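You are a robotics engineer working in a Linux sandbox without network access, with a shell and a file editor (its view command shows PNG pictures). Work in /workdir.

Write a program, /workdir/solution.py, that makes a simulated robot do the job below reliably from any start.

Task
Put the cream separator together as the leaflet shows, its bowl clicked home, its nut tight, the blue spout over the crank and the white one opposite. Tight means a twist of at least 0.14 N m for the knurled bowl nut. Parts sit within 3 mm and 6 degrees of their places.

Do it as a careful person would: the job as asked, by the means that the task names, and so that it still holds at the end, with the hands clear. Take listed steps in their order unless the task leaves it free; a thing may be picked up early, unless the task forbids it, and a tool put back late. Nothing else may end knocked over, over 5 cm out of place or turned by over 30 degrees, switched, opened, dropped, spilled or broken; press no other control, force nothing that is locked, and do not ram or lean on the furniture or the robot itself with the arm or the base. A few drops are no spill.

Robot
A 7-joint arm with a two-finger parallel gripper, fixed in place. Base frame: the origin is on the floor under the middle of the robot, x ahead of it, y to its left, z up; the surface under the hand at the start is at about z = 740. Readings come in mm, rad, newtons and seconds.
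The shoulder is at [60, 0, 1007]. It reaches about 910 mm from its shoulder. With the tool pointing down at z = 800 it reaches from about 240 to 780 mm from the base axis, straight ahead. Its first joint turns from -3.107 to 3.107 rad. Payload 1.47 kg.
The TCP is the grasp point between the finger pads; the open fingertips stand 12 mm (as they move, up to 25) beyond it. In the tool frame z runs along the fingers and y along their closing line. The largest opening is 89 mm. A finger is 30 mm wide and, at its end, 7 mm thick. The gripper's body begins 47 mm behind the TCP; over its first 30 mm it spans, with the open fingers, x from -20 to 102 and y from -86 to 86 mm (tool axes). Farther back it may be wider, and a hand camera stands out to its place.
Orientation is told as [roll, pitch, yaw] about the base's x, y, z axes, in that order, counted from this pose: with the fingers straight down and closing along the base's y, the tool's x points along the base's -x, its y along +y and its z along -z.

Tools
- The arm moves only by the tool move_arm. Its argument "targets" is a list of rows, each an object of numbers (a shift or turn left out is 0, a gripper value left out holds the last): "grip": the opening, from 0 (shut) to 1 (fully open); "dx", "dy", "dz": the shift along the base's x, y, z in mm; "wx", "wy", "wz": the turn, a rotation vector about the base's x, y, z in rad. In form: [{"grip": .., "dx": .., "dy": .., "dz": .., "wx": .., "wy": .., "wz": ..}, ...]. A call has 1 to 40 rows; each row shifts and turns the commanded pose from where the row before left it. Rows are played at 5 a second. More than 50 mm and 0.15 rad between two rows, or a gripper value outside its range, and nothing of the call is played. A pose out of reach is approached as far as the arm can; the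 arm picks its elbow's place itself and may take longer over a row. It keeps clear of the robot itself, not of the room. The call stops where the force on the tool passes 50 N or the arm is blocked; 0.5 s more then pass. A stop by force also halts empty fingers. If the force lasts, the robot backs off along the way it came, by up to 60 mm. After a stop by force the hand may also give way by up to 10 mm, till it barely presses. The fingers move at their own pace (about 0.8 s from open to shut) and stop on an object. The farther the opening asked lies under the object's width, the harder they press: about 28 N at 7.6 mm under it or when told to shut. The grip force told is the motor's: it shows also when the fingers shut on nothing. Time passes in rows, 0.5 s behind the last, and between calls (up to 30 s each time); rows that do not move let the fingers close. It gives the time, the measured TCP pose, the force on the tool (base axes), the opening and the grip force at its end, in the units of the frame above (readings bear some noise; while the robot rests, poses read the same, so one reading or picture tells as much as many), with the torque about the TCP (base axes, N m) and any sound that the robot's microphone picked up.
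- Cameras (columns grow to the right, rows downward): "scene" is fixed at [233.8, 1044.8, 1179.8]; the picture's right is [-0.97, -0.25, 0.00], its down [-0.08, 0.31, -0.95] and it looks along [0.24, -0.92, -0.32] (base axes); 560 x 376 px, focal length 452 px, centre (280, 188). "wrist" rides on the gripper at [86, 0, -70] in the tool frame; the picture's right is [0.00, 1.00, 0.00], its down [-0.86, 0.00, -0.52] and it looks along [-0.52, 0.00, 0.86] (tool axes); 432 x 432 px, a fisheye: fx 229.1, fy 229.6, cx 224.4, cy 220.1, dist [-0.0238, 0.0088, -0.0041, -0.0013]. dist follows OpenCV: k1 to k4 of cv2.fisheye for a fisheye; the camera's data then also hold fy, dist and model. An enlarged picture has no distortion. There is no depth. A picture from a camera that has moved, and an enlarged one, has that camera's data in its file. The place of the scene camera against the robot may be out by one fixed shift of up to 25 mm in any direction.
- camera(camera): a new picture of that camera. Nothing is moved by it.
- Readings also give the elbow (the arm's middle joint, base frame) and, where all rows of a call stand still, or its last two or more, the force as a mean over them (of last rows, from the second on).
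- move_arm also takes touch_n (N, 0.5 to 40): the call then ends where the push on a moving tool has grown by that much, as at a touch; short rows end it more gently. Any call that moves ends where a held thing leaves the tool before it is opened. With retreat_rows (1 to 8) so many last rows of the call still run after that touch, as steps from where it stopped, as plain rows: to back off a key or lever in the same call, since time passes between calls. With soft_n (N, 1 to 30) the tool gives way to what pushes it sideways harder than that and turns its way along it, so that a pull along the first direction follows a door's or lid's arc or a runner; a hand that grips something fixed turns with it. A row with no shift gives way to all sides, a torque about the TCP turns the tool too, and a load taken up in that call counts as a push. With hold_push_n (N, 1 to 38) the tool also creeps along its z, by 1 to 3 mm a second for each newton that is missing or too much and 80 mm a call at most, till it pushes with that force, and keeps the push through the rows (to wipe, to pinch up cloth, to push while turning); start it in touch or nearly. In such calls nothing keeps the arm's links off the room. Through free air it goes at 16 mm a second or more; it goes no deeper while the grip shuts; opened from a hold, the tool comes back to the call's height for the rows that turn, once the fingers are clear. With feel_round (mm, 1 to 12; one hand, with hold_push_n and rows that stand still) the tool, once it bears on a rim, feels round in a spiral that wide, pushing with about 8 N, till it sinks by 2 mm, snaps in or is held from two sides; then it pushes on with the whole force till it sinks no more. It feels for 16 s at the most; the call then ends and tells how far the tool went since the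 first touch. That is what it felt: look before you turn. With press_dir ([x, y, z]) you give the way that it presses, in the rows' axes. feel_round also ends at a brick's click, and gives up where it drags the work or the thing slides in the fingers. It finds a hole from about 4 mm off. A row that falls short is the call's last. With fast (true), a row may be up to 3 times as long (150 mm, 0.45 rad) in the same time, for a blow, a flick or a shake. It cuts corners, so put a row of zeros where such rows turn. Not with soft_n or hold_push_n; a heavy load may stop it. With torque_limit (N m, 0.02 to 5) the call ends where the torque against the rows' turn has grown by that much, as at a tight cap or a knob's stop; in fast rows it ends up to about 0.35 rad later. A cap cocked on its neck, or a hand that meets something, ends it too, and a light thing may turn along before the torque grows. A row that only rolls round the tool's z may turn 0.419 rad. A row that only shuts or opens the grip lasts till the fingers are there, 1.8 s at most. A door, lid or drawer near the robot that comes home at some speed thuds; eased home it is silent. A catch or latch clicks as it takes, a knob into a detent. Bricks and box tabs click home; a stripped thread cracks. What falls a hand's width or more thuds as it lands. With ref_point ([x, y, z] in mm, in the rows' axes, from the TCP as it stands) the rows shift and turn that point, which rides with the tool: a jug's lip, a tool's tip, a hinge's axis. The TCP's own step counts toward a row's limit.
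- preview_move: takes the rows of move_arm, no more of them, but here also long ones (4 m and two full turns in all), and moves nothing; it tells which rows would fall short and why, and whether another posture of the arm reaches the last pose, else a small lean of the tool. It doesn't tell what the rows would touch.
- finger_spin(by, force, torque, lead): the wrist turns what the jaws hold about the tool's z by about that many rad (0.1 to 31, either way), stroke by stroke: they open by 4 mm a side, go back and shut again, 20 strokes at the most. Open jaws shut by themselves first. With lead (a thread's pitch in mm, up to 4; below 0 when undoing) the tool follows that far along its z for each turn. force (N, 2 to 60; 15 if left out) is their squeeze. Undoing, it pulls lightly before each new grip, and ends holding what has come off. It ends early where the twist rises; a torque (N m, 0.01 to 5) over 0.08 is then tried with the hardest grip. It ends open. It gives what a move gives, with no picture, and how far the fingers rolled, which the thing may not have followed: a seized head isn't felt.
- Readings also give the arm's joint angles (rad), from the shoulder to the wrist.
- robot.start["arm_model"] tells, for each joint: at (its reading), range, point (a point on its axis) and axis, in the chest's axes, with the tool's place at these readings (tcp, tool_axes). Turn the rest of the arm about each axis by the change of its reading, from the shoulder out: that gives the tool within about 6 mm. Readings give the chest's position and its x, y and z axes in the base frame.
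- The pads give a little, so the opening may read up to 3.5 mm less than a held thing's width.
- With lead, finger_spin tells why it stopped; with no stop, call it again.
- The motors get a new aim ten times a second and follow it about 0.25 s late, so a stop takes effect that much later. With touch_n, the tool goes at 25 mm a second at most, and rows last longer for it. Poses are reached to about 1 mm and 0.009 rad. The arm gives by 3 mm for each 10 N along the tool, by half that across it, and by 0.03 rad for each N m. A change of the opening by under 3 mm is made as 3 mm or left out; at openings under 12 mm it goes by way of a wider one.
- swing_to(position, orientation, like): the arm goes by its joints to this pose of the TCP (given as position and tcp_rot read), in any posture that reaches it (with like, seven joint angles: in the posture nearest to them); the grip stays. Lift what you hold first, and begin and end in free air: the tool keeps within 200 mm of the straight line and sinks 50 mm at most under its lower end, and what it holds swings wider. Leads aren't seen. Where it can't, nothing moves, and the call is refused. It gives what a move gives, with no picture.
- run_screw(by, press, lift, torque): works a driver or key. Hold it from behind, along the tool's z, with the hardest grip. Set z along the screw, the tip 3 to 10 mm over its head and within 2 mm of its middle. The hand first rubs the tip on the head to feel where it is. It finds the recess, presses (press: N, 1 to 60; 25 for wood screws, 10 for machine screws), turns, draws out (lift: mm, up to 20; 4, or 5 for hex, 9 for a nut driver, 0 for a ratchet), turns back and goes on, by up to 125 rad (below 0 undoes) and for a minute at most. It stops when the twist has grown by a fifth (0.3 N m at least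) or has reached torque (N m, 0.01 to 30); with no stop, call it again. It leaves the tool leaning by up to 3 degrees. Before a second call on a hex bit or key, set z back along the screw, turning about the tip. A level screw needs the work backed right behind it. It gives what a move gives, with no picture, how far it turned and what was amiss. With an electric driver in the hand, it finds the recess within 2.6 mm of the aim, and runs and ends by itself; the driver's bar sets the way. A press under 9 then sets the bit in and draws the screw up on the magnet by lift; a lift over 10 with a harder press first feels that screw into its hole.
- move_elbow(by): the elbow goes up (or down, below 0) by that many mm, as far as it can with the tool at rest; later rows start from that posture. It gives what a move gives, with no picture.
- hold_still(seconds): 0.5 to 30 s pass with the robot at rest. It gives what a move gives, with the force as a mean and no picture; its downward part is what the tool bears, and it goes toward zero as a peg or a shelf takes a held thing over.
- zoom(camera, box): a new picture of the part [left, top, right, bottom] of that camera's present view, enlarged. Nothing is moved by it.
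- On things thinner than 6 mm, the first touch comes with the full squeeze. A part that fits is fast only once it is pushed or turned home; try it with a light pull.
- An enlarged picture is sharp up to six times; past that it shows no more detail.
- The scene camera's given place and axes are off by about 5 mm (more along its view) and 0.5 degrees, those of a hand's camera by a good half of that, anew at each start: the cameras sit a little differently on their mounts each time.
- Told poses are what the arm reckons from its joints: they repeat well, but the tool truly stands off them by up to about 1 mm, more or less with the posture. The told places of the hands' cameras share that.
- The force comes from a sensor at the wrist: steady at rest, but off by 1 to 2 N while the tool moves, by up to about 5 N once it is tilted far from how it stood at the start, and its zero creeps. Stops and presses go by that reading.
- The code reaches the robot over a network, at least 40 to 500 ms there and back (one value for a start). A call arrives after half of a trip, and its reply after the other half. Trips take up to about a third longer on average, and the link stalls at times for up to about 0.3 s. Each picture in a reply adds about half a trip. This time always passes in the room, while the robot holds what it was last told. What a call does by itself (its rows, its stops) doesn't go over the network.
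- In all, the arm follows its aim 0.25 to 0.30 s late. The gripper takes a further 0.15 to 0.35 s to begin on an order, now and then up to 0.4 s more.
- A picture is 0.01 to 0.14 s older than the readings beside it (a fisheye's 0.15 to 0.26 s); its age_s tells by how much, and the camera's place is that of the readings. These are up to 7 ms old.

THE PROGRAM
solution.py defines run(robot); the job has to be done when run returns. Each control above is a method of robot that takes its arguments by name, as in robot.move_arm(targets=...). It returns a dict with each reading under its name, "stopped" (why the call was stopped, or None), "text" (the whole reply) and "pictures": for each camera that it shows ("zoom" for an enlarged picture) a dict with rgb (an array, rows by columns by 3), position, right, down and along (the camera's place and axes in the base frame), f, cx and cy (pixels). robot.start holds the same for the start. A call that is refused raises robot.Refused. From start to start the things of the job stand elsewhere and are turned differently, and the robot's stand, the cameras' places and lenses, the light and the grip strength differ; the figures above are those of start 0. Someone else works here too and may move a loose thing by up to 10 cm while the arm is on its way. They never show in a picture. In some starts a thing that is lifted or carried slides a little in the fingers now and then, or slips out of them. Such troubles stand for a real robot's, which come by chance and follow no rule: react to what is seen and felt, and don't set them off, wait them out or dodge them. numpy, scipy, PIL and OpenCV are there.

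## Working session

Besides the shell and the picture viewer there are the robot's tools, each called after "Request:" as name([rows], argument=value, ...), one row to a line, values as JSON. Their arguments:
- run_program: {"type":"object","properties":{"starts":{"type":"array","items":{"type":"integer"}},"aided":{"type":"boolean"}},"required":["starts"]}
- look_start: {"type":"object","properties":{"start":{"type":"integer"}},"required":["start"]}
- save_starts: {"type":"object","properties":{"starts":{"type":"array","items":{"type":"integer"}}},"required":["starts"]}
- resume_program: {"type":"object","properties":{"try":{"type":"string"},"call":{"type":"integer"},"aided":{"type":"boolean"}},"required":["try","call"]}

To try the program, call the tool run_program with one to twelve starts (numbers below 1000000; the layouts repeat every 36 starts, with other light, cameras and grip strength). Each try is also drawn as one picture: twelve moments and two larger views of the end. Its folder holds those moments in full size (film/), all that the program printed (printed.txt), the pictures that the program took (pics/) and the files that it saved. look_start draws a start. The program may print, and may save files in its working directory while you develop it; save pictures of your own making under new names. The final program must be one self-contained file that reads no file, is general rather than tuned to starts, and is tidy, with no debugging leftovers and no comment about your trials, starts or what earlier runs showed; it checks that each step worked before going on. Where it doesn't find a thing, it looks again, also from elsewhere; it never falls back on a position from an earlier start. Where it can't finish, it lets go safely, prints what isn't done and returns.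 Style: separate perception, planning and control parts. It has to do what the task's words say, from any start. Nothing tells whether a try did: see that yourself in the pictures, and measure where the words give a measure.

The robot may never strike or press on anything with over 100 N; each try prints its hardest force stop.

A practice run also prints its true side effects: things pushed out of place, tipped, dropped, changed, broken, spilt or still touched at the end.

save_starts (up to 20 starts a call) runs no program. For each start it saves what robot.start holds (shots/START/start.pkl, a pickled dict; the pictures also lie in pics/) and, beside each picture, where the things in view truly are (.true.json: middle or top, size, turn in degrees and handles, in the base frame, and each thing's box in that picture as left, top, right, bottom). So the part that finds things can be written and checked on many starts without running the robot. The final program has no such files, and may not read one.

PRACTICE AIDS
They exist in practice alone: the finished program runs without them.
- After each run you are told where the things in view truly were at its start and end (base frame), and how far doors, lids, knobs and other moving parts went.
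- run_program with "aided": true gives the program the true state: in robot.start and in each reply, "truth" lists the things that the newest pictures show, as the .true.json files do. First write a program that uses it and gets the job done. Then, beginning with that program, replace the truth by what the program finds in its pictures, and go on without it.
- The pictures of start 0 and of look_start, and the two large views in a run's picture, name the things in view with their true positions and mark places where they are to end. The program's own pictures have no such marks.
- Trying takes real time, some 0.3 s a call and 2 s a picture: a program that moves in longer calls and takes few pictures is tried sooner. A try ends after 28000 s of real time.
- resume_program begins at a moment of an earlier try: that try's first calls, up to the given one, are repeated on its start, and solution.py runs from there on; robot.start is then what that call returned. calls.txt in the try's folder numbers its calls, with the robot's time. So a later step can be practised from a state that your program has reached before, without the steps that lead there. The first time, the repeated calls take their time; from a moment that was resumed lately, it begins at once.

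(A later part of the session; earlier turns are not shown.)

```bash
cd /workdir && cat dev/src/40_survey.py dev/src/45_closeup.py
```

```text
# ======================================================================== perception: finding things on the table

Thing = namedtuple("Thing", "kind pose score", defaults=(1.0,))

LEAST_SCORE, FAIR_SCORE, SURE_SCORE = 0.14, 0.23, 0.3


def work_area(step):
    """Places on the table that the arm can serve."""
    x, y = np.meshgrid(np.arange(300, 960, step), np.arange(-720, 760, step))
    return np.c_[x.ravel(), y.ravel(), np.full(x.size, TABLE_Z)]


def learn_wood(picture):
    """Notes the commonest tint over the work area, which is the bare table's."""
    places = work_area(6.0)
    places = places[picture.shows(places) & (places[:, 0] > 340) & (np.abs(places[:, 1]) < 560)]
    tints = sample(picture.tints(), picture.project(places))
    warm = tints[(tints[:, 0] - tints[:, 1] > 0.15) & (tints[:, 2] > 4.2)]
    if len(warm) > 300:
        picture.rig.woods.append(np.median(warm, axis=0))


def dot(radius):
    return cv2.getStructuringElement(cv2.MORPH_ELLIPSE, (2 * radius + 1, 2 * radius + 1))


class Ground:
    """A map of the table's top: where bare wood shows, and how far each place is from what stands
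    round the parts (the walls, the leaflet, a jug). As an obstacle, all that counts as high."""

    STEP = 4.0
    CORNER = np.array([0.0, -1000.0])

    def __init__(self, pictures):
        x, y = np.meshgrid(*(self.CORNER[k] + self.STEP * np.arange(n) for k, n in enumerate((290, 500))))
        self.places = np.dstack([x, y, np.full(x.shape, TABLE_Z)])
        wood = np.max([picture.shows(self.places) * sample(picture.colour("wood"), picture.project(self.places))
                       for picture in pictures], axis=0)
        self.bare = cv2.medianBlur(np.uint8(wood > 0.5), 5)
        blocks = cv2.morphologyEx(cv2.morphologyEx(1 - self.bare, cv2.MORPH_CLOSE, dot(3)), cv2.MORPH_OPEN, dot(10))
        _, labels, sizes, _ = cv2.connectedComponentsWithStats(blocks)
        large = blocks * (sizes[labels, cv2.CC_STAT_AREA] * self.STEP ** 2 > 200 ** 2)
        self.inland = self.STEP * cv2.distanceTransform(1 - large, cv2.DIST_L2, 5)
        self.room = None

    def at(self, field, points):
        return sample(field, (points[..., :2] - self.CORNER) / self.STEP)

    def openness(self, place, radius):
        """How well a place suits a part of this radius (up to 1): there is bare wood round it, unlike round a drawing."""
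        circle = (radius + 16) * np.array([level(a) for a in np.arange(24) * math.pi / 12])
        wood = self.at(np.float32(self.bare), place + circle).mean()
        return float(min(1, 0.3 + 2 * wood) * (1 if self.at(self.inland, place[None])[0] > 10 else 0.6))

    def fence_off(self, things):
        """Takes as taboo whatever is neither bare wood, nor one of the things, nor the robot's own side."""
        free = (self.bare > 0) | ((self.places[..., 0] < 400) & (np.abs(self.places[..., 1]) < 520))
        for thing in things:
            reach = SHAPES[thing.kind].radius + (40 if thing.kind == "body" else 15)
            free |= np.linalg.norm((self.places - middle_of(thing))[..., :2], axis=2) < reach
        taboo = cv2.morphologyEx(np.uint8(~free), cv2.MORPH_OPEN, dot(4))
        self.room = self.STEP * (cv2.distanceTransform(1 - taboo, cv2.DIST_L2, 5)
                                 - 0.3 * cv2.distanceTransform(taboo, cv2.DIST_L2, 5))

    def distance(self, points):
        return self.at(self.room, points)


def rack_under(things):
    """The board that the discs and the plug wait on, as an obstacle."""
    pegs = np.float32([thing.pose.p[:2] for thing in things if thing.kind in ("disc", "top disc", "plug")])
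    (x, y), (length, width), degrees = cv2.minAreaRect(pegs)
    return Block(length + 82, width + 82, 12), Pose([x, y, TABLE_Z], turn(UP * math.radians(degrees)))


def resting(shape, R, floor, place):
    """The pose of a part that is turned by R and rests at the floor's height, its middle over this place."""
    middle = R @ [0, 0, shape.height / 2]
    return Pose([place[0] - middle[0], place[1] - middle[1], floor + shape.lowest(R)], R)


def middle_of(thing):
    return thing.pose.apply([0, 0, SHAPES[thing.kind].height / 2])


def tilts(angles, count):
    return [turn(angle * level(2 * math.pi * k / count)) for angle in angles for k in range(count)]


def search(kind, turns, floor, pictures, places):
    """Tries a part at the places, resting at the floor's height in each of these turns; gives the best few."""
    shape, found, peaks = SHAPES[kind], [], []
    cells = np.floor(places[:, :2] / 70).astype(int) @ [1000, 1]
    for cell in np.unique(cells):
        members = places[cells == cell]
        middle = members.mean(0)
        found += [best_shift(shape, resting(shape, R, floor, middle), members - middle, pictures, 3.0) for R in turns]
    for pose, score in sorted(found, key=lambda entry: -entry[1]):
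        if score > 0.04 and len(peaks) < 14 and all(apart(pose.p, other.pose.p) > 15 for other in peaks):
            pose, score = best_shift(shape, pose, square(6, 1.0), pictures, 1.0)
            if pose.tilt > 0.01:
                pose, _ = fit(shape, pose, pictures, [3, 3, 1, 0.1, 0.1, 0], 3.0)
                pose, score = best_shift(shape, pose, square(1, 1.0), pictures, 1.0)
            peaks.append(Thing(kind, pose, score))
    return peaks


def find_turn(thing, pictures):
    """The thing with its crank or tube turned as the pictures show, and how clearly they show it."""
    marks, upright = MARKED[thing.kind], Pose(thing.pose.p, turn_onto(UP, thing.pose.axis))

    def clearness(angle, tolerance):
        pose = upright @ Pose([0, 0, 0], turn(UP * angle))
        edge, colour, _ = np.mean([match(shape, pose @ at, np.zeros((1, 3)), pictures, tolerance)
                                   for shape, at in marks.attachments], axis=0)
        return float(edge[0] + 0.5 * colour[0])

    rough = max(np.radians(np.arange(0, 360, 2)), key=lambda angle: clearness(angle, 1.5))
    angle = max(rough + np.radians(np.arange(-2, 2.1, 0.25)), key=lambda angle: clearness(angle, 1.0))
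    return thing._replace(pose=upright @ Pose([0, 0, 0], turn(UP * angle))), clearness(rough, 1.5)


def with_turn(thing, pictures):
    return find_turn(thing, pictures)[0] if thing.kind in MARKED else thing


def overlap(a, b):
    return apart(middle_of(a), middle_of(b)) < max(SHAPES[a.kind].radius, SHAPES[b.kind].radius)


def choose(candidates, wanted, known, least):
    """The best candidates that overlap neither each other nor known things, as many of a kind as are wanted."""
    chosen = []
    for thing in sorted(candidates, key=lambda thing: -thing.score):
        room = wanted[thing.kind] - sum(other.kind == thing.kind for other in chosen)
        if room > 0 and thing.score > least and not any(overlap(thing, other) for other in chosen + known):
            chosen.append(thing)
    return chosen


def survey(pictures, ground, wanted, known=(), mistakes=()):
    """Finds the wanted things (a count for each kind) in the pictures, beside those that are known.
    Unless it is clearly seen to stand upright, a part without a holder is also looked for leaning on something.
    A find counts for less where a close look has proved one like it to be a mistake."""
    def weighed(things):
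        for thing in things:
            doubts = sum(other.kind == thing.kind and apart(other.pose.p, thing.pose.p) < 15 for other in mistakes)
            weight = 0.7 ** doubts * ground.openness(middle_of(thing), SHAPES[thing.kind].radius)
            yield thing._replace(score=thing.score * weight)

    places, known, candidates = work_area(5.0), list(known), []
    places = places[np.any([picture.shows(places) for picture in pictures], axis=0)]
    for kind in wanted:
        candidates += weighed(search(kind, [np.eye(3)], TABLE_Z + REST_HEIGHT.get(kind, 0), pictures, places))
    sure = choose(candidates, wanted, known, SURE_SCORE)
    places = places[ground.at(ground.inland, places) > 20]
    for thing in sure + known:
        places = places[np.linalg.norm((places - middle_of(thing))[:, :2], axis=1) > SHAPES[thing.kind].radius + 10]
    for kind in wanted - Counter([thing.kind for thing in sure]):
        if kind != "body" and kind not in REST_HEIGHT:
            candidates += weighed(search(kind, tilts([0.32], 10), TABLE_Z, pictures, places))
    return [with_turn(thing, pictures) for thing in choose(candidates, wanted, known, LEAST_SCORE)]


def is_in_doubt(thing, pictures):
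    """Whether the pictures show the place of a thing that was never clearly seen, or show it without the thing."""
    edge, _, count = match(SHAPES[thing.kind], thing.pose, square(3, 1.0), pictures, 1.0)
    return count.max() > 0.7 and (thing.score < FAIR_SCORE or edge.max() < 0.5 * min(thing.score, 0.4))


# ======================================================================== perception: close looks

def is_clear(thing):
    """Whether enough of a thing's edges were found to trust its pose; the nut's knurl blurs its own."""
    return thing.score > (0.36 if thing.kind == "nut" else 0.55)


def refined(thing, pictures, shift, tilt, reach=1.5):
    """A thing fitted to the pictures, within a slack of so many mm (for each axis) and rad."""
    slack = [*shift, tilt, tilt, 0.06 * (thing.kind in MARKED)]
    return Thing(thing.kind, *fit(model_of(thing.kind), thing.pose, pictures, slack, reach))


def polished(thing, pictures, shift, tilt):
    """Rims that lie side by side can trap a fit, so it is begun anew from all round while that makes it clearer."""
    for _ in range(4):
        middle = Pose(middle_of(thing))
        sight = unit(middle.p - pictures[0].camera.p)
        steps = [1.5 * axis for axis in np.eye(3)] + [1.5 * sight, 3.5 * sight]
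        moves = [Pose(sign * step * np.sign(shift)) for step in steps for sign in (-1, 1)]
        moves += [middle.turned(R) @ middle.inverse() for R in tilts([tilt], 4 if tilt else 0)]
        other = max((refined(thing._replace(pose=move @ thing.pose), pictures, shift, tilt) for move in moves),
                    key=lambda other: other.score)
        thing, gain = max(thing, other, key=lambda other: other.score), other.score - thing.score
        if gain < 0.01:
            break
    return thing


def best_of(kind, poses, shifts, pictures, tolerance, shift, tilt):
    """Tries the poses under all the shifts and gives the clearest fit that the likeliest few lead to."""
    tries = sorted((best_shift(model_of(kind), pose, shifts, pictures, tolerance) for pose in poses),
                   key=lambda entry: -entry[1])
    fits = [refined(Thing(kind, pose, score), pictures, shift, tilt) for pose, score in tries[:4] if score > 0.1]
    if not fits:
        return Thing(kind, poses[0], 0.0)
    return polished(max(fits, key=lambda thing: thing.score), pictures, shift, tilt)


def locate(thing, pictures):
    """A thing at rest, as it is seen near the pose where it is believed to be."""
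    shape, propped = SHAPES[thing.kind], thing.pose.tilt > 0.005
    found = best_of(thing.kind, [thing.pose], square(10, 1.0), pictures, 0.7, [2, 2, 2 * propped], 0.05 * propped)
    if found.score < 0.7 and thing.kind != "nut":
        floor = thing.pose.p[2] - shape.lowest(thing.pose.R)
        upright = turn_onto(thing.pose.axis, UP) @ thing.pose.R
        poses = [resting(shape, R @ upright, floor, middle_of(thing)) for R in tilts((0.1, 0.22, 0.36), 10)]
        other = best_of(thing.kind, poses, square(12, 1.5), pictures, 1.0, [2, 2, 2], 0.06)
        found = other if other.score > found.score + 0.1 else found
    return found


def locate_tipped_ring(ring, pictures):
    """The ring once it has been pushed off its stand at one side."""
    poses = [resting(SHAPES["ring"], R, TABLE_Z, ring.pose.p) for R in tilts((0.2, 0.3, 0.4), 12)]
    poses += [Pose(ring.pose.p + UP * 1.5, R) for R in tilts((0.07,), 8)] + [ring.pose]
    poses += [resting(SHAPES["ring"], np.eye(3), TABLE_Z, ring.pose.p)]
    return best_of("ring", poses, square(24, 1.5), pictures, 1.0, [2, 2, 2], 0.06)


def rib_bearing(ring, picture):
    """The bearing of a rib of the ring's stand: the ribs' wood is redder than the table's."""
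    angles = np.radians(np.arange(0, 360, 2.0))
    redness = picture.tints()[..., 0] - picture.tints()[..., 1]
    eye, votes = picture.camera.p - ring.pose.p, np.zeros(len(angles))
    for radius, height in ((28, 0), (29.3, 0), (35, -3), (35, -6), (35, -9)):
        spots = np.c_[radius * np.cos(angles), radius * np.sin(angles), np.full(len(angles), height)]
        sight = spots[:, None] + np.arange(1, 30, 0.5)[:, None] * unit(eye - spots)[:, None]
        seen = RING_ON_STAND.distance(sight.reshape(-1, 3)).reshape(len(spots), -1).min(1) > 0.4
        seen &= picture.shows(ring.pose.p + spots)
        values = sample(redness, picture.project(ring.pose.p + spots))
        sides = np.maximum(np.roll(values, 6), np.roll(values, -6))
        votes += np.clip(values - sides, -0.05, 0.15) * (seen & np.roll(seen, 6) & np.roll(seen, -6))
    votes = sum(np.roll(votes.reshape(4, -1).sum(0), k) for k in range(-2, 3))
    return float(angles[votes.argmax()])


def locate_held(held, picture):
    """A part's pose in the tool's frame. It is looked for where it was, then wherever it may have slid;
    the farther that is, the clearer it has to be."""
    def worth(thing):
        return thing.score - 0.03 * min(np.linalg.norm(middle_of(thing) - middle_of(believed)), 4)

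    believed = held._replace(pose=picture.tool @ held.pose)
    found = refined(believed, [picture], [0.7, 0.7, 0.7], 0.012, 0.5)
    if found.score < held.score - 0.04:
        pads = Pose([0, 0, finger_reach(picture.gap) - 5])
        swings = [[0, angle, 0] for angle in (0, 0.06, -0.06, 0.13, -0.13, 0.22, -0.22, 0.35, -0.35)]
        swings += [[angle, 0, 0] for angle in (0.04, -0.04, 0.1, -0.1, 0.17, -0.17, 0.26, -0.26)]
        spins = (0, 0.1, -0.1) if held.kind in MARKED else (0,)
        poses = [picture.tool @ pads.turned(turn(swing)) @ pads.inverse() @ held.pose @ Pose([0, 0, 0], turn(UP * spin))
                 for swing in swings for spin in spins]
        slides = lattice(np.arange(-12, 13), [-1.5, 0, 1.5], np.arange(-10, 17)) @ picture.tool.R.T
        found = max(found, polished(found, [picture], [2, 2, 2], 0.04),
                    best_of(held.kind, poses, slides, [picture], 0.7, [2, 2, 2], 0.04), key=worth)
    return found._replace(pose=picture.tool.inverse() @ found.pose)


def locate_on_machine(kind, seat, pictures):
    """A part on the machine's axis: on its seat, or else caught higher up or askew."""
    found = best_of(kind, [seat], lattice([-1, 0, 1], [-1, 0, 1], np.arange(-1, 2.1, 0.5)), pictures, 0.5,
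                    [1, 1, 1.5], 0.03)
    if found.score < 0.65 or not is_home(found, seat):
        spins = (0, 0.12, -0.12) if kind in MARKED else (0,)
        poses = [seat.turned(R @ turn(UP * spin)) for R in [np.eye(3)] + tilts((0.1, 0.22), 8) for spin in spins]
        shifts = lattice(np.arange(-6, 7, 1.5), np.arange(-6, 7, 1.5), np.arange(-1, 16, 1.5))
        higher = best_of(kind, [seat], lattice([-1, 0, 1], [-1, 0, 1], np.arange(2, 70)), pictures, 0.7, [2, 2, 2], 0.05)
        for other in (higher, best_of(kind, poses, shifts, pictures, 1.0, [2, 2, 2], 0.06)):
            found = other if other.score > found.score + 0.08 else found
    return found


def is_home(thing, seat):
    """Whether a part sits well within the 3 mm and 6 degrees that the job allows."""
    offset = seat.inverse() @ thing.pose
    turned = abs(bearing(offset.R[:, 0])) if thing.kind in MARKED else 0.0
    play = 1.4 if thing.kind == "disc" else 2.0
    return abs(offset.p[2]) < play and math.hypot(*offset.p[:2]) < 2.4 and offset.tilt < 0.06 and turned < 0.06


def lies_between(thing, low, high):
    """Whether a part is home on a seat that may be anywhere between these two."""
    return is_home(thing, Pose([*low.p[:2], np.clip(thing.pose.p[2], low.p[2], high.p[2])], low.R))


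class Scene:
    """What is known of the table: the machine, the parts on it, those that lie about, and what is in the way."""

    def __init__(self, body, pictures):
        self.body, self.machine, self.ground = body, body.pose, Ground(pictures)
        self.loose, self.mounted, self.mistakes, self.rack, self.stand = [], [], [], None, None
        self.update(pictures)
        self.ground.fence_off(self.loose + [body])

    def update(self, pictures):
        """Drops the parts that new pictures leave in doubt, and looks in them for all that are missing."""
        self.loose = [thing for thing in self.loose if not is_in_doubt(thing, pictures)]
        self.loose += survey(pictures, self.ground, self.missing(), self.loose + [self.body], self.mistakes)
        self.note_holders()

    def note_holders(self):
        """Places the rack and the ring's stand by the parts that wait on them."""
        waiting = [thing for thing in self.loose
                   if abs(thing.pose.p[2] - TABLE_Z - REST_HEIGHT.get(thing.kind, math.inf)) < 1]
        pegs = [thing for thing in waiting if thing.kind != "ring"]
        if len(pegs) > 6:
            self.rack = rack_under(pegs)
        for thing in waiting:
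            if thing.kind == "ring":
                self.stand = STAND, Pose([*thing.pose.p[:2], TABLE_Z])

    def missing(self):
        return Counter(ORDER) - Counter(thing.kind for thing in self.loose + self.mounted)

    def is_sure_of(self, kind):
        return not self.missing()[kind] and all(thing.score > FAIR_SCORE for thing in self.loose if thing.kind == kind)

    def next_of(self, kind):
        """The loose part of this kind that lies nearest to the machine, or None."""
        return min((thing for thing in self.loose if thing.kind == kind),
                   key=lambda thing: apart(thing.pose.p, self.machine.p), default=None)

    def forget(self, thing):
        self.loose = [other for other in self.loose if other is not thing]

    def seat(self, kind):
        """Where the next part of this kind belongs."""
        height = SEATS[kind].home + DISC_PITCH * sum(thing.kind == kind for thing in self.mounted)
        return self.machine @ Pose(UP * height, turn(UP * SEATS[kind].turn))

    def top(self):
        """The height of the highest thing on the table, which is the machine with what is on it."""
        return max(thing.pose.p[2] + SHAPES[thing.kind].height for thing in self.loose + self.mounted + [self.body])

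    def obstacles(self, but=None):
        """All that the hand keeps clear of, but for a thing that it is after (and a ring's stand)."""
        things = [thing for thing in self.loose + self.mounted + [self.body] if thing is not but]
        holders = [self.rack] + ([] if but and but.kind == "ring" else [self.stand])
        return ([(OUTLINES.get(thing.kind, SHAPES[thing.kind]), thing.pose) for thing in things]
                + [holder for holder in holders if holder] + [(self.ground, Pose([0, 0, 0]))])
```

```bash
cd /workdir && cat dev/src/50_planning.py dev/src/60_control.py
```

```text
# ======================================================================== planning

class ArmModel:
    """The arm's joints, to tell what it reaches and in which posture (with the elbow up)."""

    MOVED = [0, 1, 3, 4, 5, 6]

    def __init__(self, start):
        model, chest = start["arm_model"], np.array(start["chest position"])
        self.zero, self.limits = np.array(model["at"]), np.array(model["range"])
        self.points, self.axes = np.array(model["point"]) + chest, unit(np.array(model["axis"]))
        self.tool = Pose(np.array(model["tcp"]) + chest, np.array(model["tool_axes"]).T)
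        self.shoulder = self.points[1]

    def outward(self, place):
        """The bearing of a place from the shoulder."""
        return bearing(place - self.shoulder)

    def forward(self, joints):
        """The tool's pose at these joint angles, and each joint's point and axis."""
        moved, points, axes = Pose([0, 0, 0]), [], []
        for point, axis, rotation in zip(self.points, self.axes, turn(self.axes * (joints - self.zero)[:, None])):
            points.append(moved.apply(point))
            axes.append(moved.R @ axis)
            moved = moved @ Pose(point - rotation @ point, rotation)
        return moved @ self.tool, np.array(points), np.array(axes)

    def solve(self, pose):
        """The joint angles that give this pose with room to spare, or None."""
        outward = self.outward(pose.p)
        joints = np.array([outward, 0.3, 0, 1.6, 0, 1.3, wrap(outward - bearing(pose.R[:, 0]))])
        for _ in range(30):
            tool, points, axes = self.forward(joints)
            error = np.r_[pose.p - tool.p, 300 * turn_vector(pose.R @ tool.R.T)]
            if np.linalg.norm(error) < 0.5:
                inside = np.all(joints > self.limits[:, 0] + 0.1) and np.all(joints < self.limits[:, 1] - 0.1)
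                return joints if inside and joints[3] > 0.6 else None
            jacobian = np.c_[np.cross(axes, tool.p - points), 300 * axes].T[:, self.MOVED]
            step = np.linalg.solve(jacobian.T @ jacobian + 100 * np.eye(6), jacobian.T @ error)
            joints[self.MOVED] += step * min(1, 0.5 / np.abs(step).max())
        return None

    def reaches(self, *poses):
        return all(self.solve(pose) is not None for pose in poses)


def hand_points(gap):
    """Points over the hand at this opening, in the tool's frame."""
    tip, half = finger_reach(gap), gap / 2
    finger = np.vstack([lattice([-15, -5, 5, 15], [0, 7], [0, -14, -28, -41]), lattice([-7, 7], [14], [-12, -26, -41]),
                        lattice([-14, 0, 14], [20], [-48]), lattice([-7, 7], [32], [-58]),
                        lattice([-7, 7], [46], [-68, -85])]) + [0, half, tip]
    return np.vstack([finger, finger * [1, -1, 1],
                      lattice(np.linspace(-25, 25, 5), np.linspace(-52, 52, 9), [-46]),
                      lattice([-32, 0, 32], [-52, -26, 0, 26, 52], [-75, -110, -155]),
                      lattice([-60, -45], [-18, 0, 18], [-75, -118]),
                      lattice([75, 92, 108], [-16, 0, 16], [-62, -100]), lattice([55], [0], [-105]),
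                      lattice([-45, 0, 45], [-45, 0, 45], [-200, -280])])


def clearance(points, obstacles):
    return min((float(solid.distance(pose.inverse().apply(points)).min()) for solid, pose in obstacles), default=math.inf)


# How each part is taken: the height of the fingertips over its foot, its width there, how much wider the
# fingers come down, and for a part that is pinched by its wall that wall's radius and the fingers' slope.
Grip = namedtuple("Grip", "tips width spare wall slope", defaults=(0.0, 0.0))
GRIPS = {
    "base": Grip(20, 17.8, 22),
    "ring": Grip(-3.5, 8.5, 9, 28.2, 0.45),
    "carrier": Grip(18, 24.6, 16),
    "disc": Grip(-4, 54, 12),
    "top disc": Grip(13.5, 31, 14),
    "hood": Grip(12, 67.8, 16),
    "nut": Grip(3.5, 31.4, 14),
    "white spout": Grip(38.5, 6, 7, 54.5),
    "blue spout": Grip(21, 6, 7, 54.5),
    "chamber": Grip(28, 6, 9, 40.5),
    "float": Grip(10, 13, 16),
    "tank": Grip(58, 6, 11, 73, 0.14),
    "plug": Grip(84, 21.6, 18),
}
RING_SPAN = Grip(-3, 70, 14)
RING_PUSH = Grip(0.9, 76, 0)
TIPS = (0, 0.15, 0.3, 0.45, 0.6, 0.75, -0.15, -0.3)
HOVER = 55.0


class Grasp(namedtuple("Grasp", "grip heading tip side")):
    """A way to take a thing: with the camera toward the heading, the fingers tipped that way by an angle,
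    and (for a wall) the thing's middle to one side of them."""

    @property
    def opening(self):
        return self.grip.width + self.grip.spare

    def pose(self, thing):
        """The tool's pose. Tipped fingers bear on a thing near their lower corners, but on a wall in their middle."""
        grip, out = self.grip, level(self.heading + self.side * math.pi / 2)
        R = lean(bearing(-out), grip.slope) @ lean(self.heading, self.tip) @ tool_axes(self.heading)
        aside = 0 if grip.wall else 6
        contact = grip.wall * out + UP * (grip.tips + (15 - aside) * math.sin(abs(self.tip)) * (grip.tips > 0))
        end = contact + aside * np.sign(self.tip) * R[:, 0]
        return Pose(thing.pose.p, turn_onto(UP, thing.pose.axis)) @ Pose(end - R[:, 2] * finger_reach(grip.width), R)

    def hover(self, thing, room=HOVER):
        """Where the tool waits with so much room under the fingers."""
        pose = self.pose(thing)
        return pose.shifted(way_out(pose, thing.pose) * (SHAPES[thing.kind].height - self.grip.tips + room))


def way_out(tool, part):
    """The direction in which open fingers come off a part: up its axis, as far as their pads allow."""
    closing = tool.R[:, 1]
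    return unit(part.axis - (part.axis @ closing) * closing)


def grasps_round(grip, outward, tips=TIPS):
    return [Grasp(grip, heading, tip, side) for heading in outward + np.linspace(-2.75, 2.75, 23)
            for tip in tips for side in ((1, -1) if grip.wall else (0,))]


def plan_grasp(model, thing, grasps, obstacles, usable=lambda held: True):
    """The grasp with most room for the hand and least tipping, among those that the arm reaches and that
    usable (given the part in the tool's frame) accepts; or None."""
    outward, hand = model.outward(thing.pose.p), hand_points(grasps[0].opening)
    near = [(solid, pose) for solid, pose in obstacles if solid.distance(pose.inverse().apply([thing.pose.p]))[0] < 260]
    near += [(shape, thing.pose @ at) for shape, at in model_of(thing.kind).attachments]
    options = []
    for grasp in grasps:
        pose = grasp.pose(thing)
        points = np.vstack([pose.apply(hand) + way_out(pose, thing.pose) * rise for rise in (0, 25, 55)])
        room = min(clearance(points, near), 40)
        worth = (min(room, 8) + 0.25 * min(room, 30) - 12 * abs(grasp.tip) - 3 * (grasp.tip != 0)
                 - abs(wrap(grasp.heading - outward)))
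        if points[:, 2].min() > TABLE_Z and room > -1:
            options.append((worth, grasp))
    for _, grasp in sorted(options, key=lambda entry: -entry[0]):
        pose = grasp.pose(thing)
        if model.reaches(pose, grasp.hover(thing)) and usable(thing._replace(pose=pose.inverse() @ thing.pose)):
            return grasp
    return None


def upright_in_hand(model, held, place):
    """The pose of a held part that stands upright at a place, turned as suits the arm."""
    R = tool_axes(model.outward(place)) @ held.pose.R
    return Pose(place, turn_onto(R[:, 2], UP) @ R)


def mounted_pose(model, held, seat):
    return seat if held.kind in MARKED else upright_in_hand(model, held, seat.p)


def can_mount(model, held, seat):
    """Whether the arm can bring a part that is held this way to its seat, with a tube in the camera's view."""
    tool = mounted_pose(model, held, seat) @ held.pose.inverse()
    return (held.kind not in MARKED or held.pose.R[0, 0] > 0.3) and model.reaches(tool, tool.shifted(UP * 130))


def plan_climb(model, pose, load, height, radius, obstacles):
    """How the tool gets its load (points in its frame) over a height and within a radius of the shoulder:
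    straight up as far as it reaches, then inward. Gives the room on that way and its two poses."""
    rise = max(0.0, height - pose.apply(load)[:, 2].min())
    ups = (pose.shifted(UP * rise * share) for share in np.linspace(1, 0, 9))
    knee = next((up for up in ups if model.reaches(up)), pose)
    outward, inward = model.outward(pose.p), max(0.0, apart(pose.p, model.shoulder) - radius)
    best = (-math.inf, knee, None)
    for aside in (0, 60, -60, 120, -120):
        top = pose.shifted(UP * rise - inward * level(outward) + aside * level(outward + math.pi / 2))
        if model.reaches(top):
            way = [knee.apply(load) + share * (top.p - knee.p) for share in np.linspace(0.2, 1, 7)]
            best = max(best, (clearance(np.vstack(way), obstacles), knee, top), key=lambda entry: min(entry[0], 15))
        if best[0] > 15:
            break
    return best


def plan_route(model, start, goal, load, height, obstacles):
    """Four poses: two that lead up from the start, and two that lead down to the goal. Between the middle ones
    the arm swings with its load over the given height."""
    best = (-math.inf, None)
    for radius in (620, 540, 460, 400):
        up, down = (plan_climb(model, pose, load, height, radius, obstacles) for pose in (start, goal))
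        if up[2] and down[2]:
            first, last = model.solve(up[2]), model.solve(down[2])
            path = [model.forward(first + share * (last - first))[0] for share in np.linspace(0, 1, 25)]
            room = min(clearance(np.vstack([pose.apply(load) for pose in path]), obstacles), up[0], down[0])
            best = max(best, (room, [up[1], up[2], down[2], down[1]]), key=lambda entry: entry[0])
            if room > 15:
                break
    return best[1]


# Views over the table, as (bearing from the shoulder, distance, height, outward lean).
OVERVIEW = ([(a, 430, 1070, 0.3) for a in (0.95, 0.48, 0, -0.45, -0.9)]
            + [(-0.78, 590, 1060, 0.62)] + [(a, 630, 1060, 0.54) for a in (-0.5, -0.17, 0.17, 0.55, 0.95)])
SECOND_OVERVIEW = ([(a, 560, 1040, 0.45) for a in (0.95, 0.7, 0.38, 0.05, -0.3, -0.65)]
                   + [(a, 410, 1030, 0.15) for a in (-0.95, -0.65, -0.25, 0.2, 0.65, 1.05)])


def views_of(model, place):
    """Two views of the table round a place."""
    outward, distance = model.outward(place), apart(place, model.shoulder)
    tip = float(np.interp(distance, [380, 520, 750], [0.05, 0.3, 0.54]))
    return [(outward + side, float(np.clip(distance - 100, 410, 630)), 1060, tip) for side in (-0.1, 0.1)]


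def view_pose(model, view, least_height=0.0):
    angle, distance, height, tip = view
    place = model.shoulder * [1, 1, 0] + distance * level(angle) + max(height, least_height) * UP
    return Pose(place, lean(angle, tip) @ tool_axes(angle))


def plan_free_spot(model, ground, radius, obstacles, toward):
    """A place on the bare table, in easy reach, with much room for a part and the hand."""
    places = ground.places[::3, ::3].reshape(-1, 3)
    wood = ground.at(ground.STEP * cv2.distanceTransform(ground.bare, cv2.DIST_L2, 5), places)
    reach = np.linalg.norm((places - model.shoulder)[:, :2], axis=1)
    places = places[(wood > radius + 15) & (reach < 660) & (places[:, 0] > 410) & (np.abs(places[:, 1]) < 520)]
    room = np.min([solid.distance(pose.inverse().apply(places + UP * rise))
                   for solid, pose in obstacles for rise in (10, 90)], axis=0)
    worth = np.minimum(room - radius, 70) - 0.03 * np.linalg.norm(places - toward, axis=1)
    return places[worth.argmax()] if len(places) else None


# ======================================================================== control: the arm and its camera

class Trouble(Exception):
    """A step that cannot be done."""


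class Lost(Exception):
    """A part is not at the place where it was believed to be, or has left the fingers there."""

    def __init__(self, place):
        super().__init__("a part has gone astray")
        self.place = place


class Arm:
    """Moves the tool and keeps track of where it is told to be (aim) and where it is (pose)."""

    OPENING = 88.8

    def __init__(self, robot):
        self.robot, self.model = robot, ArmModel(robot.start)
        self.read(robot.start)
        self.aim = self.pose

    def read(self, reply):
        self.pose = Pose(reply["position"], Rotation.from_euler("xyz", reply["tcp_rot"]).as_matrix() @ TOOL_DOWN)
        self.gap, self.force = reply["finger_gap"], np.array(reply["ft_force"], float)
        self.reply, self.settled = reply, False
        return reply

    def swing(self, goal):
        """Goes to a pose through free air: by the joints, or else straight."""
        joints = self.model.solve(goal)
        if joints is None:
            raise Trouble("a pose is out of reach")
        angles = Rotation.from_matrix(goal.R @ TOOL_DOWN).as_euler("xyz")
        try:
            self.read(self.robot.swing_to(position=goal.p.tolist(), orientation=angles.tolist(), like=joints.tolist()))
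            self.aim = goal
        except self.robot.Refused:
            self.move(goal)
        if np.linalg.norm(self.pose.p - goal.p) > 8:
            self.aim = self.pose
            if not self.is_empty():
                raise Trouble("the arm was stopped on its way")

    def move(self, goal, step=40.0, gap=None, rest=0, **options):
        """Goes straight to a pose, in rows of this length; tells whether it got there without a stop."""
        shift, rotation = goal.p - self.aim.p, turn_vector(goal.R @ self.aim.R.T)
        count = int(np.clip(math.ceil(max(np.linalg.norm(shift) / step, np.linalg.norm(rotation) / 0.12)), 1, 40 - rest))
        row = dict(zip(("dx", "dy", "dz", "wx", "wy", "wz"), (np.r_[shift, rotation] / count).tolist()))
        if gap is not None:
            row["grip"] = float(np.clip(gap / self.OPENING, 0, 1))
        reply = self.read(self.robot.move_arm(targets=[row] * count + [{"dz": 0.0}] * rest, **options))
        if not reply["stopped"]:
            self.aim = goal
        elif "row's line" in reply["stopped"]:
            share = np.clip((self.pose.p - self.aim.p) @ shift / max(shift @ shift, 1e-9), 0, 1)
            self.aim = Pose(self.aim.p + share * shift, turn(share * rotation) @ self.aim.R)
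        else:
            self.aim = self.pose
        return not reply["stopped"]

    def shift(self, by, **options):
        return self.move(self.aim.shifted(by), **options)

    def set_gap(self, gap):
        self.move(self.aim, gap=gap, rest=1)

    def is_empty(self):
        """Whether the fingers have shut on nothing, or what they held has just left them."""
        return self.gap < 1.5 or "left the tool" in (self.reply.get("stopped") or "")

    def spin(self, by, torque):
        """Screws the nut on (or off, below 0); tells whether the twist rose to the torque."""
        reply = self.read(self.robot.finger_spin(by=by, force=15, torque=torque, lead=math.copysign(THREAD_PITCH, by)))
        self.aim = self.pose
        return "torque asked for" in (reply["stopped"] or "")


class Eye:
    """Takes enlarged pictures with the wrist camera."""

    def __init__(self, robot, arm):
        self.robot, self.arm, self.rig = robot, arm, Rig()
        self.lens = robot.start["pictures"]["wrist"]
        self.size = np.array(np.shape(self.lens["rgb"])[1::-1])

    def zoom(self, middle, half):
        if not self.arm.settled:
            time.sleep(0.3)
            self.arm.settled = True
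        middle = np.clip(middle, half, self.size - half)
        box = [int(round(v)) for v in (*(middle - half), *(middle + half))]
        data = self.robot.zoom(camera="wrist", box=box)["pictures"]["zoom"]
        return Picture(data, self.rig, self.arm.pose, self.arm.gap)

    def look_ahead(self):
        """A wide picture of what lies before the fingers."""
        return self.zoom(np.array([self.lens["cx"], self.lens["cy"] - 25]), np.array([110, 110]))

    def look_at(self, points, margin):
        """A picture that shows these points and so many mm round them, as far as they lie before the camera."""
        lens, local = self.lens, (self.arm.pose @ MOUNT).inverse().apply(points)
        angle = np.arctan2(np.linalg.norm(local[:, :2], axis=1), local[:, 2])[:, None]
        bent = angle * (1 + sum(k * angle ** (2 * n + 2) for n, k in enumerate(lens["dist"])))
        spots = bent * unit(local[:, :2]) * [lens["f"], lens["fy"]]
        border = lens["f"] * margin / np.linalg.norm(local.mean(0))
        low, high = np.maximum(spots.min(0) - border, [-160, -160]), np.minimum(spots.max(0) + border, [160, 75])
        return self.zoom([lens["cx"], lens["cy"]] + (low + high) / 2, np.maximum((high - low) / 2, 36))
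```

```bash
cd /workdir && cat dev/src/70_handling.py dev/src/80_job.py
```

```text
# ======================================================================== control: handling one part

NUDGES = [np.zeros(3)] * 2 + [1.1 * level(k * 2.4) for k in range(6)]


class Handler:
    """Finds, takes, carries and sets down single parts. What it holds is kept in the tool's frame."""

    def __init__(self, arm, eye, scene):
        self.arm, self.eye, self.scene, self.model = arm, eye, scene, arm.model
        self.held = self.grasp = None

    # ---- going about

    def check_hold(self):
        if self.held and self.arm.is_empty():
            self.held = None
            raise Lost(self.arm.pose.p)

    def move(self, goal, **options):
        arrived = self.arm.move(goal, **options)
        self.check_hold()
        return arrived

    def shift(self, by, **options):
        return self.move(self.arm.aim.shifted(by), **options)

    def load(self, gap):
        """Points over the hand and what it holds."""
        points = hand_points(gap)
        return np.vstack([points, self.held.pose.apply(model_of(self.held.kind).skin())]) if self.held else points

    def travel(self, goal, gap=None):
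        """Goes up, swings over and comes down to a pose."""
        arm, load = self.arm, self.load(max(self.arm.gap, gap or 0))
        route = plan_route(self.model, arm.aim, goal, load, self.scene.top() + 35, self.scene.obstacles())
        if route is None:
            raise Trouble("the arm finds no way to a place")
        for k, pose in enumerate(route + [goal]):
            if k == 2:
                arm.swing(pose)
                self.check_hold()
                if gap is not None and abs(gap - arm.gap) > 1.5:
                    arm.set_gap(gap)
            elif np.linalg.norm(pose.p - arm.aim.p) > 0.5 and not self.move(pose):
                raise Trouble("the arm was stopped on its way")

    # ---- looking

    def picture_of(self, thing, margin):
        return self.eye.look_at(thing.pose.apply(model_of(thing.kind).skin()), margin)

    def look_for(self, kind, place=None):
        """Looks for the parts that are missing: from over a place first, then over the whole table, twice."""
        scene, pictures = self.scene, []
        for views in ([] if place is None else [views_of(self.model, place)]) + [SECOND_OVERVIEW, OVERVIEW]:
            for view in views:
                self.travel(view_pose(self.model, view, scene.top() + 75), Arm.OPENING)
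                pictures.append(self.eye.look_ahead())
            scene.update(pictures)
            if scene.is_sure_of(kind):
                break
        if not scene.next_of(kind):
            raise Trouble(f"the {kind} is not to be seen")

    def find(self, kind):
        if not self.scene.next_of(kind):
            self.look_for(kind)
        return self.scene.next_of(kind)

    def see(self, thing):
        """Looks at a loose part from where the hand is and notes where it lies."""
        picture = self.picture_of(thing, 14)
        seen = locate(thing, [picture])
        self.scene.forget(thing)
        if not is_clear(seen):
            self.scene.mistakes.append(thing)
            raise Lost(thing.pose.p)
        self.scene.loose.append(seen)
        return seen, picture

    def see_on_machine(self, kind, seat):
        """Looks for a part on the machine from where the hand is and, unless it is home, from two more sides."""
        pictures = [self.picture_of(Thing(kind, seat), 15)]
        seen = locate_on_machine(kind, seat, pictures)
        if not (is_clear(seen) and is_home(seen, seat)):
            height = max(self.scene.top(), seat.p[2] + SHAPES[kind].height) + 75
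            for side in (-1.0, 1.0):
                self.travel(Pose([*seat.p[:2], height], tool_axes(self.model.outward(seat.p) + side)), Arm.OPENING)
                pictures.append(self.picture_of(Thing(kind, seat), 25))
            seen = locate_on_machine(kind, seat, pictures[1:])
        return seen if is_clear(seen) and seen.pose.p[2] > seat.p[2] - 2 else None

    def see_held(self):
        """Notes how the part lies in the fingers; gives its pose in the base frame."""
        picture = self.picture_of(self.held._replace(pose=self.arm.pose @ self.held.pose), 12)
        seen = locate_held(self.held, picture)
        if not is_clear(seen):
            raise Lost(self.put_aside())
        self.held = seen
        return picture.tool @ seen.pose

    # ---- taking

    def go_over(self, thing, grasps, obstacles, usable=lambda held: True):
        """Chooses a grasp and goes over the thing with it."""
        self.grasp = plan_grasp(self.model, thing, grasps, obstacles, usable)
        if self.grasp is None:
            raise Trouble(f"the hand cannot get at the {thing.kind}")
        self.travel(self.grasp.hover(thing), self.grasp.opening)

    def hover_over(self, thing, grasps, usable=lambda held: True):
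        """Goes over a loose part; gives it as seen from there, and the picture."""
        self.go_over(thing, grasps, self.scene.obstacles(but=thing), usable)
        return self.see(thing)

    def reach_round(self, thing):
        """Comes down by touch till the open fingers stand round the thing; gives it as seen from there."""
        goal, hover = self.grasp.pose(thing), self.grasp.hover(thing)
        self.move(self.grasp.hover(thing, 12))
        self.move(goal, step=5, touch_n=4)
        try:
            seen, _ = self.see(thing)
            if np.linalg.norm(self.arm.pose.p - goal.p) > 2.5 or apart(middle_of(seen), middle_of(thing)) > 2:
                raise Lost(thing.pose.p)
        except Lost:
            self.move(hover)
            raise
        return seen

    def shut_on(self, thing):
        self.arm.set_gap(0)
        self.scene.forget(thing)
        if abs(self.arm.gap - self.grasp.grip.width) > 4:
            self.arm.set_gap(self.grasp.opening)
            self.move(self.grasp.hover(thing))
            raise Lost(thing.pose.p)
        self.held = Thing(thing.kind, self.arm.pose.inverse() @ thing.pose)

    def pick_up(self, thing, grasps):
        """Takes a part in a way that lets it be mounted, and lifts it."""
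        seat = self.scene.seat(thing.kind)
        thing, _ = self.hover_over(thing, grasps, lambda held: can_mount(self.model, held, seat))
        self.shut_on(self.reach_round(thing))
        if not self.shift(UP * 25, step=5, touch_n=15):
            raise Trouble(f"the {thing.kind} is stuck")
        on_machine = apart(thing.pose.p, seat.p) < 60
        self.shift(UP * max(35, on_machine * (self.scene.top() - 10 - thing.pose.p[2])))
        self.see_held()

    # ---- setting down

    def foot(self):
        return (self.arm.pose @ self.held.pose).p[2]

    def sink_to(self, height, step, touch=3):
        """Lowers the part till its foot is at a height or it touches."""
        return self.shift(UP * (height - (self.arm.aim @ self.held.pose).p[2]), step=step, touch_n=touch)

    def line_up(self, target, tolerance):
        """Brings the part to a pose by sight."""
        for _ in range(3):
            pose = self.see_held()
            R = target.R if self.held.kind in MARKED else turn_onto(pose.axis, target.axis) @ pose.R
            if apart(pose.p, target.p) < tolerance and np.linalg.norm(turn_vector(R @ pose.R.T)) < 0.03 * tolerance:
                break
            self.move(Pose(target.p, R) @ pose.inverse() @ self.arm.aim)

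    def bring_over(self, target, height):
        """Carries the part over the machine and down to where its foot is at this height over its target."""
        def at(z):
            return Pose([*target.p[:2], z], target.R)

        clear = max(self.scene.top() + 15, height)
        self.travel(at(clear) @ self.held.pose.inverse())
        if clear > height + 10:
            self.line_up(at(clear), 1.2)
        if clear > height:
            self.sink_to(height, 5)
        self.line_up(at(height), 0.45)

    def lower_onto(self, seat):
        """Lowers the part onto its seat. Where it catches on the way, it is lifted and tried a little aside."""
        ready = TABLE_Z + SEATS[self.held.kind].entry + 7
        target = mounted_pose(self.model, self.held, seat)
        self.bring_over(target, ready)
        for nudge in NUDGES[1:] + [None]:
            under = self.foot() - self.arm.pose.apply(hand_points(self.arm.gap))[:, 2].min()
            stop = seat.p[2] + max(-2.5, under - 0.5)
            if self.sink_to(stop + 12, 4) if ready > stop + 20 else True:
                self.sink_to(stop, 2)
            if self.foot() < max(stop, seat.p[2]) + 2.5:
                return
            self.shift(UP * (ready - self.foot()), step=10)
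            if nudge is not None:
                self.line_up(Pose([*(target.p + nudge)[:2], ready], target.R), 0.45)
        raise Trouble(f"the {self.held.kind} does not go onto its seat")

    def release(self):
        """Opens the fingers a little and draws them off the part."""
        grip, part = self.grasp.grip, self.arm.pose @ self.held.pose
        rise = SHAPES[self.held.kind].height - grip.tips + 50
        self.held = None
        self.arm.set_gap(grip.width + 0.7 * grip.spare)
        self.shift(way_out(self.arm.pose, part) * rise)

    def put_aside(self):
        """Sets the held part down on a free spot of the table, and gives that spot."""
        kind, scene = self.held.kind, self.scene
        self.shift(UP * max(5.0, min(scene.top() + 15 - self.foot(), 120)), step=5, touch_n=12)
        spot = plan_free_spot(self.model, scene.ground, SHAPES[kind].radius + 10, scene.obstacles(), scene.machine.p)
        target = upright_in_hand(self.model, self.held, spot)
        self.travel(target.shifted(UP * 25) @ self.held.pose.inverse())
        self.sink_to(TABLE_Z - 3, 3)
        self.release()
        return spot


# ======================================================================== control: the job

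ATTEMPTS = 7
NUT_TORQUE = 0.25


class Job:
    def __init__(self, robot):
        self.arm = Arm(robot)
        self.model, self.eye = self.arm.model, Eye(robot, self.arm)
        self.scene = self.hand = None

    def do(self):
        self.get_ready()
        for kind in ORDER:
            self.mount(kind)

    # ---- getting to know the table

    def look_over(self, views):
        pictures = []
        for view in views:
            self.arm.swing(view_pose(self.model, view))
            pictures.append(self.eye.look_ahead())
            learn_wood(pictures[-1])
        return pictures

    def calibrate_on(self, body):
        """Looks at the machine from all round; that tells how the camera sits and where the spindle is."""
        top, pictures = body.pose.apply([0, 0, 130]), []
        rim = body.pose.apply(SHAPES["body"].skin())
        for k, angle in enumerate(np.linspace(-2.6, 2.6, 6)):
            self.arm.swing(Pose(top + UP * (120, 70)[k % 2], tool_axes(self.model.outward(top) + angle)))
            pictures.append(self.eye.look_at(rim[rim[:, 2] > TABLE_Z + 110], 12))
        self.arm.shift(UP * 110)
        pose, share = calibrate(self.eye.rig, SHAPES["body"], body.pose, pictures)
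        return Thing("body", pose, share)

    def get_ready(self):
        """Finds the machine, calibrates the camera on it, then finds the parts."""
        pictures = []
        for views in (OVERVIEW, SECOND_OVERVIEW):
            pictures += self.look_over(views)
            found = survey(pictures, Ground(pictures), Counter(["body"]))
            body = self.calibrate_on(found[0]) if found else None
            if body and is_clear(body):
                break
        else:
            raise Trouble("the separator's body is not to be seen")
        for picture in pictures:
            picture.place()
        self.scene = Scene(with_turn(body, pictures), pictures)
        if self.scene.missing():
            self.scene = Scene(self.scene.body, pictures + self.look_over(SECOND_OVERVIEW))
        self.hand = Handler(self.arm, self.eye, self.scene)

    # ---- mounting a part

    def mount(self, kind):
        """Puts the next part of a kind in its place, beginning anew as often as it goes astray."""
        fasten = {"base": self.click_base, "nut": self.tighten_nut}.get(kind)
        seat = self.scene.seat(kind)
        rest = seat.shifted(UP * SEATS[kind].proud)
        for _ in range(ATTEMPTS):
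            try:
                thing = self.hand.find(kind)
                if not lies_between(thing, seat, rest):
                    self.set_on(thing, rest)
                    thing = self.note_on_machine(kind, rest)
                if fasten and lies_between(thing, seat, rest):
                    fastened = fasten(thing)
                    thing = self.note_on_machine(kind, seat)
                    if not fastened:
                        continue
                if is_home(thing, seat):
                    self.scene.forget(thing)
                    self.scene.mounted.append(thing)
                    return
            except Lost as lost:
                self.recover(kind, rest, lost)
        raise Trouble(f"the {kind} could not be put in its place")

    def note_on_machine(self, kind, seat):
        thing = self.hand.see_on_machine(kind, seat)
        if thing is None:
            raise Lost(seat.p)
        self.scene.loose.append(thing)
        return thing

    def recover(self, kind, seat, lost):
        """Finds a part again; one that fell near the machine may have come to rest on it."""
        if apart(lost.place, seat.p) < 130:
            self.hand.shift(UP * 50)
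            thing = self.hand.see_on_machine(kind, seat)
            if thing:
                self.scene.loose.append(thing)
                return
        self.hand.look_for(kind, lost.place)

    def set_on(self, thing, seat):
        hand = self.hand
        if thing.kind != "ring":
            hand.pick_up(thing, grasps_round(GRIPS[thing.kind], self.model.outward(thing.pose.p)))
            hand.lower_onto(seat)
            hand.release()
        elif apart(thing.pose.p, seat.p) < 25:
            self.nudge_ring(thing, seat)
        else:
            self.pick_up_ring(thing)
            self.lay_ring(seat)

    # ---- the ring

    def tip_ring(self, ring):
        """The stand leaves no room for a finger inside the ring. So the ring is raised at one side, between two
        ribs, and pushed across till it leans on the stand. Gives the ring as it lies then."""
        hand = self.hand
        ring, picture = hand.hover_over(ring, grasps_round(RING_SPAN, self.model.outward(ring.pose.p), [0]))
        between = rib_bearing(ring, picture) + math.pi / 4
        ring, _ = hand.hover_over(ring, [Grasp(RING_SPAN, between + k * math.pi / 2, 0, 0) for k in range(4)])
        ring = hand.reach_round(ring)
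        self.arm.set_gap(RING_SPAN.width - 4)
        across = self.arm.aim.R[:, 1]
        hinge = Pose(ring.pose.p - 26 * across)
        self.arm.move(hinge.turned(turn(np.cross(across, UP) * 0.14)) @ hinge.inverse() @ self.arm.aim)
        self.arm.shift(-15.5 * across, step=4)
        self.arm.set_gap(80)
        self.arm.shift(UP * 40)
        seen = locate_tipped_ring(ring, [hand.picture_of(ring, 30)])
        self.scene.forget(ring)
        if not is_clear(seen):
            raise Lost(ring.pose.p)
        self.scene.loose.append(seen)
        return seen

    def pick_up_ring(self, ring):
        """Pinches the ring by its wall, where that stands highest."""
        for _ in range(3):
            if ring.pose.tilt < 0.15:
                ring = self.tip_ring(ring)
        high = bearing(-ring.pose.axis)
        self.hand.pick_up(ring, [Grasp(GRIPS["ring"], high - side * math.pi / 2, 0, side) for side in (-1, 1)])

    def lay_ring(self, seat):
        """Hooks the ring's far side over the bowl's shoulder first, then draws the near side across."""
        hand = self.hand
        flat = upright_in_hand(self.model, hand.held, seat.p)
        far = unit((flat.p - (flat @ hand.held.pose.inverse()).p) * [1, 1, 0])
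        hand.bring_over(flat.turned(turn(np.cross(UP, far) * 0.09)).shifted(1.5 * far), seat.p[2] + 14)
        hand.sink_to(seat.p[2] + 4.2, 2, touch=2)
        hand.shift(-1.8 * far, touch_n=2)
        hand.release()

    def nudge_ring(self, ring, seat):
        """A ring that has caught on the bowl's shoulder is pushed in with a finger's corner where it sticks out."""
        hand, offset = self.hand, (ring.pose.p - seat.p) * [1, 1, 0]
        out = unit(offset + 10 * ring.pose.axis * [1, 1, 0])
        edge = ring.pose.p[2] - SHAPES["ring"].radius * (ring.pose.axis @ out)
        flat = Thing("ring", Pose([*ring.pose.p[:2], max(edge, seat.p[2])]))
        pushes = [Grasp(RING_PUSH, bearing(out) + side * math.pi / 2, tip, 0) for side in (-1, 1) for tip in (0.6, 0.75)]
        self.scene.forget(ring)
        hand.go_over(flat, pushes, self.scene.obstacles())
        hand.move(hand.grasp.hover(flat, 12))
        hand.move(hand.grasp.pose(flat), step=3, touch_n=2)
        hand.shift(-(offset @ out + 3.8) * out, step=2, touch_n=2)
        hand.shift(UP * 10 + 2 * out)
        hand.shift(UP * 50)

    # ---- the two parts that are made fast

    def reach_round_upright(self, thing):
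        """Brings the upright fingers round a part that sits on the spindle's axis."""
        hand, centred = self.hand, thing._replace(pose=Pose([*self.scene.machine.p[:2], thing.pose.p[2]]))
        hand.grasp = Grasp(GRIPS[thing.kind], self.model.outward(centred.pose.p), 0, 0)
        hand.travel(hand.grasp.hover(centred), hand.grasp.opening)
        self.scene.forget(thing)
        hand.move(hand.grasp.hover(centred, 12))
        if not hand.move(hand.grasp.pose(centred), step=5, touch_n=4):
            hand.move(hand.grasp.hover(centred))
            raise Lost(centred.pose.p)
        return centred

    def click_base(self, base):
        """Pushes the bowl's base down its spindle; tells whether it then holds against a light pull."""
        hand, outward = self.hand, level(self.model.outward(base.pose.p))
        hand.shut_on(self.reach_round_upright(base))
        for force in (33, 40):
            if hand.shift(-40 * UP - 4 * outward, step=2, touch_n=force):
                hand.move(self.arm.pose)
            fast = not hand.shift(UP * 10, step=1, touch_n=6)
            if fast:
                break
            hand.shift(-UP * 14, step=2, touch_n=4)
        hand.release()
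        return fast

    def tighten_nut(self, nut):
        """Runs the nut down its thread; tells whether its twist rose to the torque that makes it tight."""
        self.reach_round_upright(nut)
        tight = any(self.arm.spin(25, NUT_TORQUE) for _ in range(4))
        self.arm.shift(UP * 60)
        return tight

    # ---- ending

    def stand_clear(self):
        """Sets down what is held and takes the hand away from the work."""
        if self.hand.held:
            self.hand.put_aside()
        self.hand.travel(view_pose(self.model, (0.0, 400, 1150, 0.0), self.scene.top() + 110))

    def left_undone(self):
        return ORDER[len(self.scene.mounted) if self.scene else 0:]


def run(robot):
    job = Job(robot)
    try:
        job.do()
    except (Trouble, Lost, robot.Refused) as trouble:
        print(f"Stopped: {trouble}. Not in place: {', '.join(job.left_undone())}.")
    else:
        print("The separator is put together.")
    if job.hand:
        try:
            job.stand_clear()
        except (Trouble, Lost, robot.Refused) as trouble:
            print(f"The hand could not be taken clear: {trouble}.")
```

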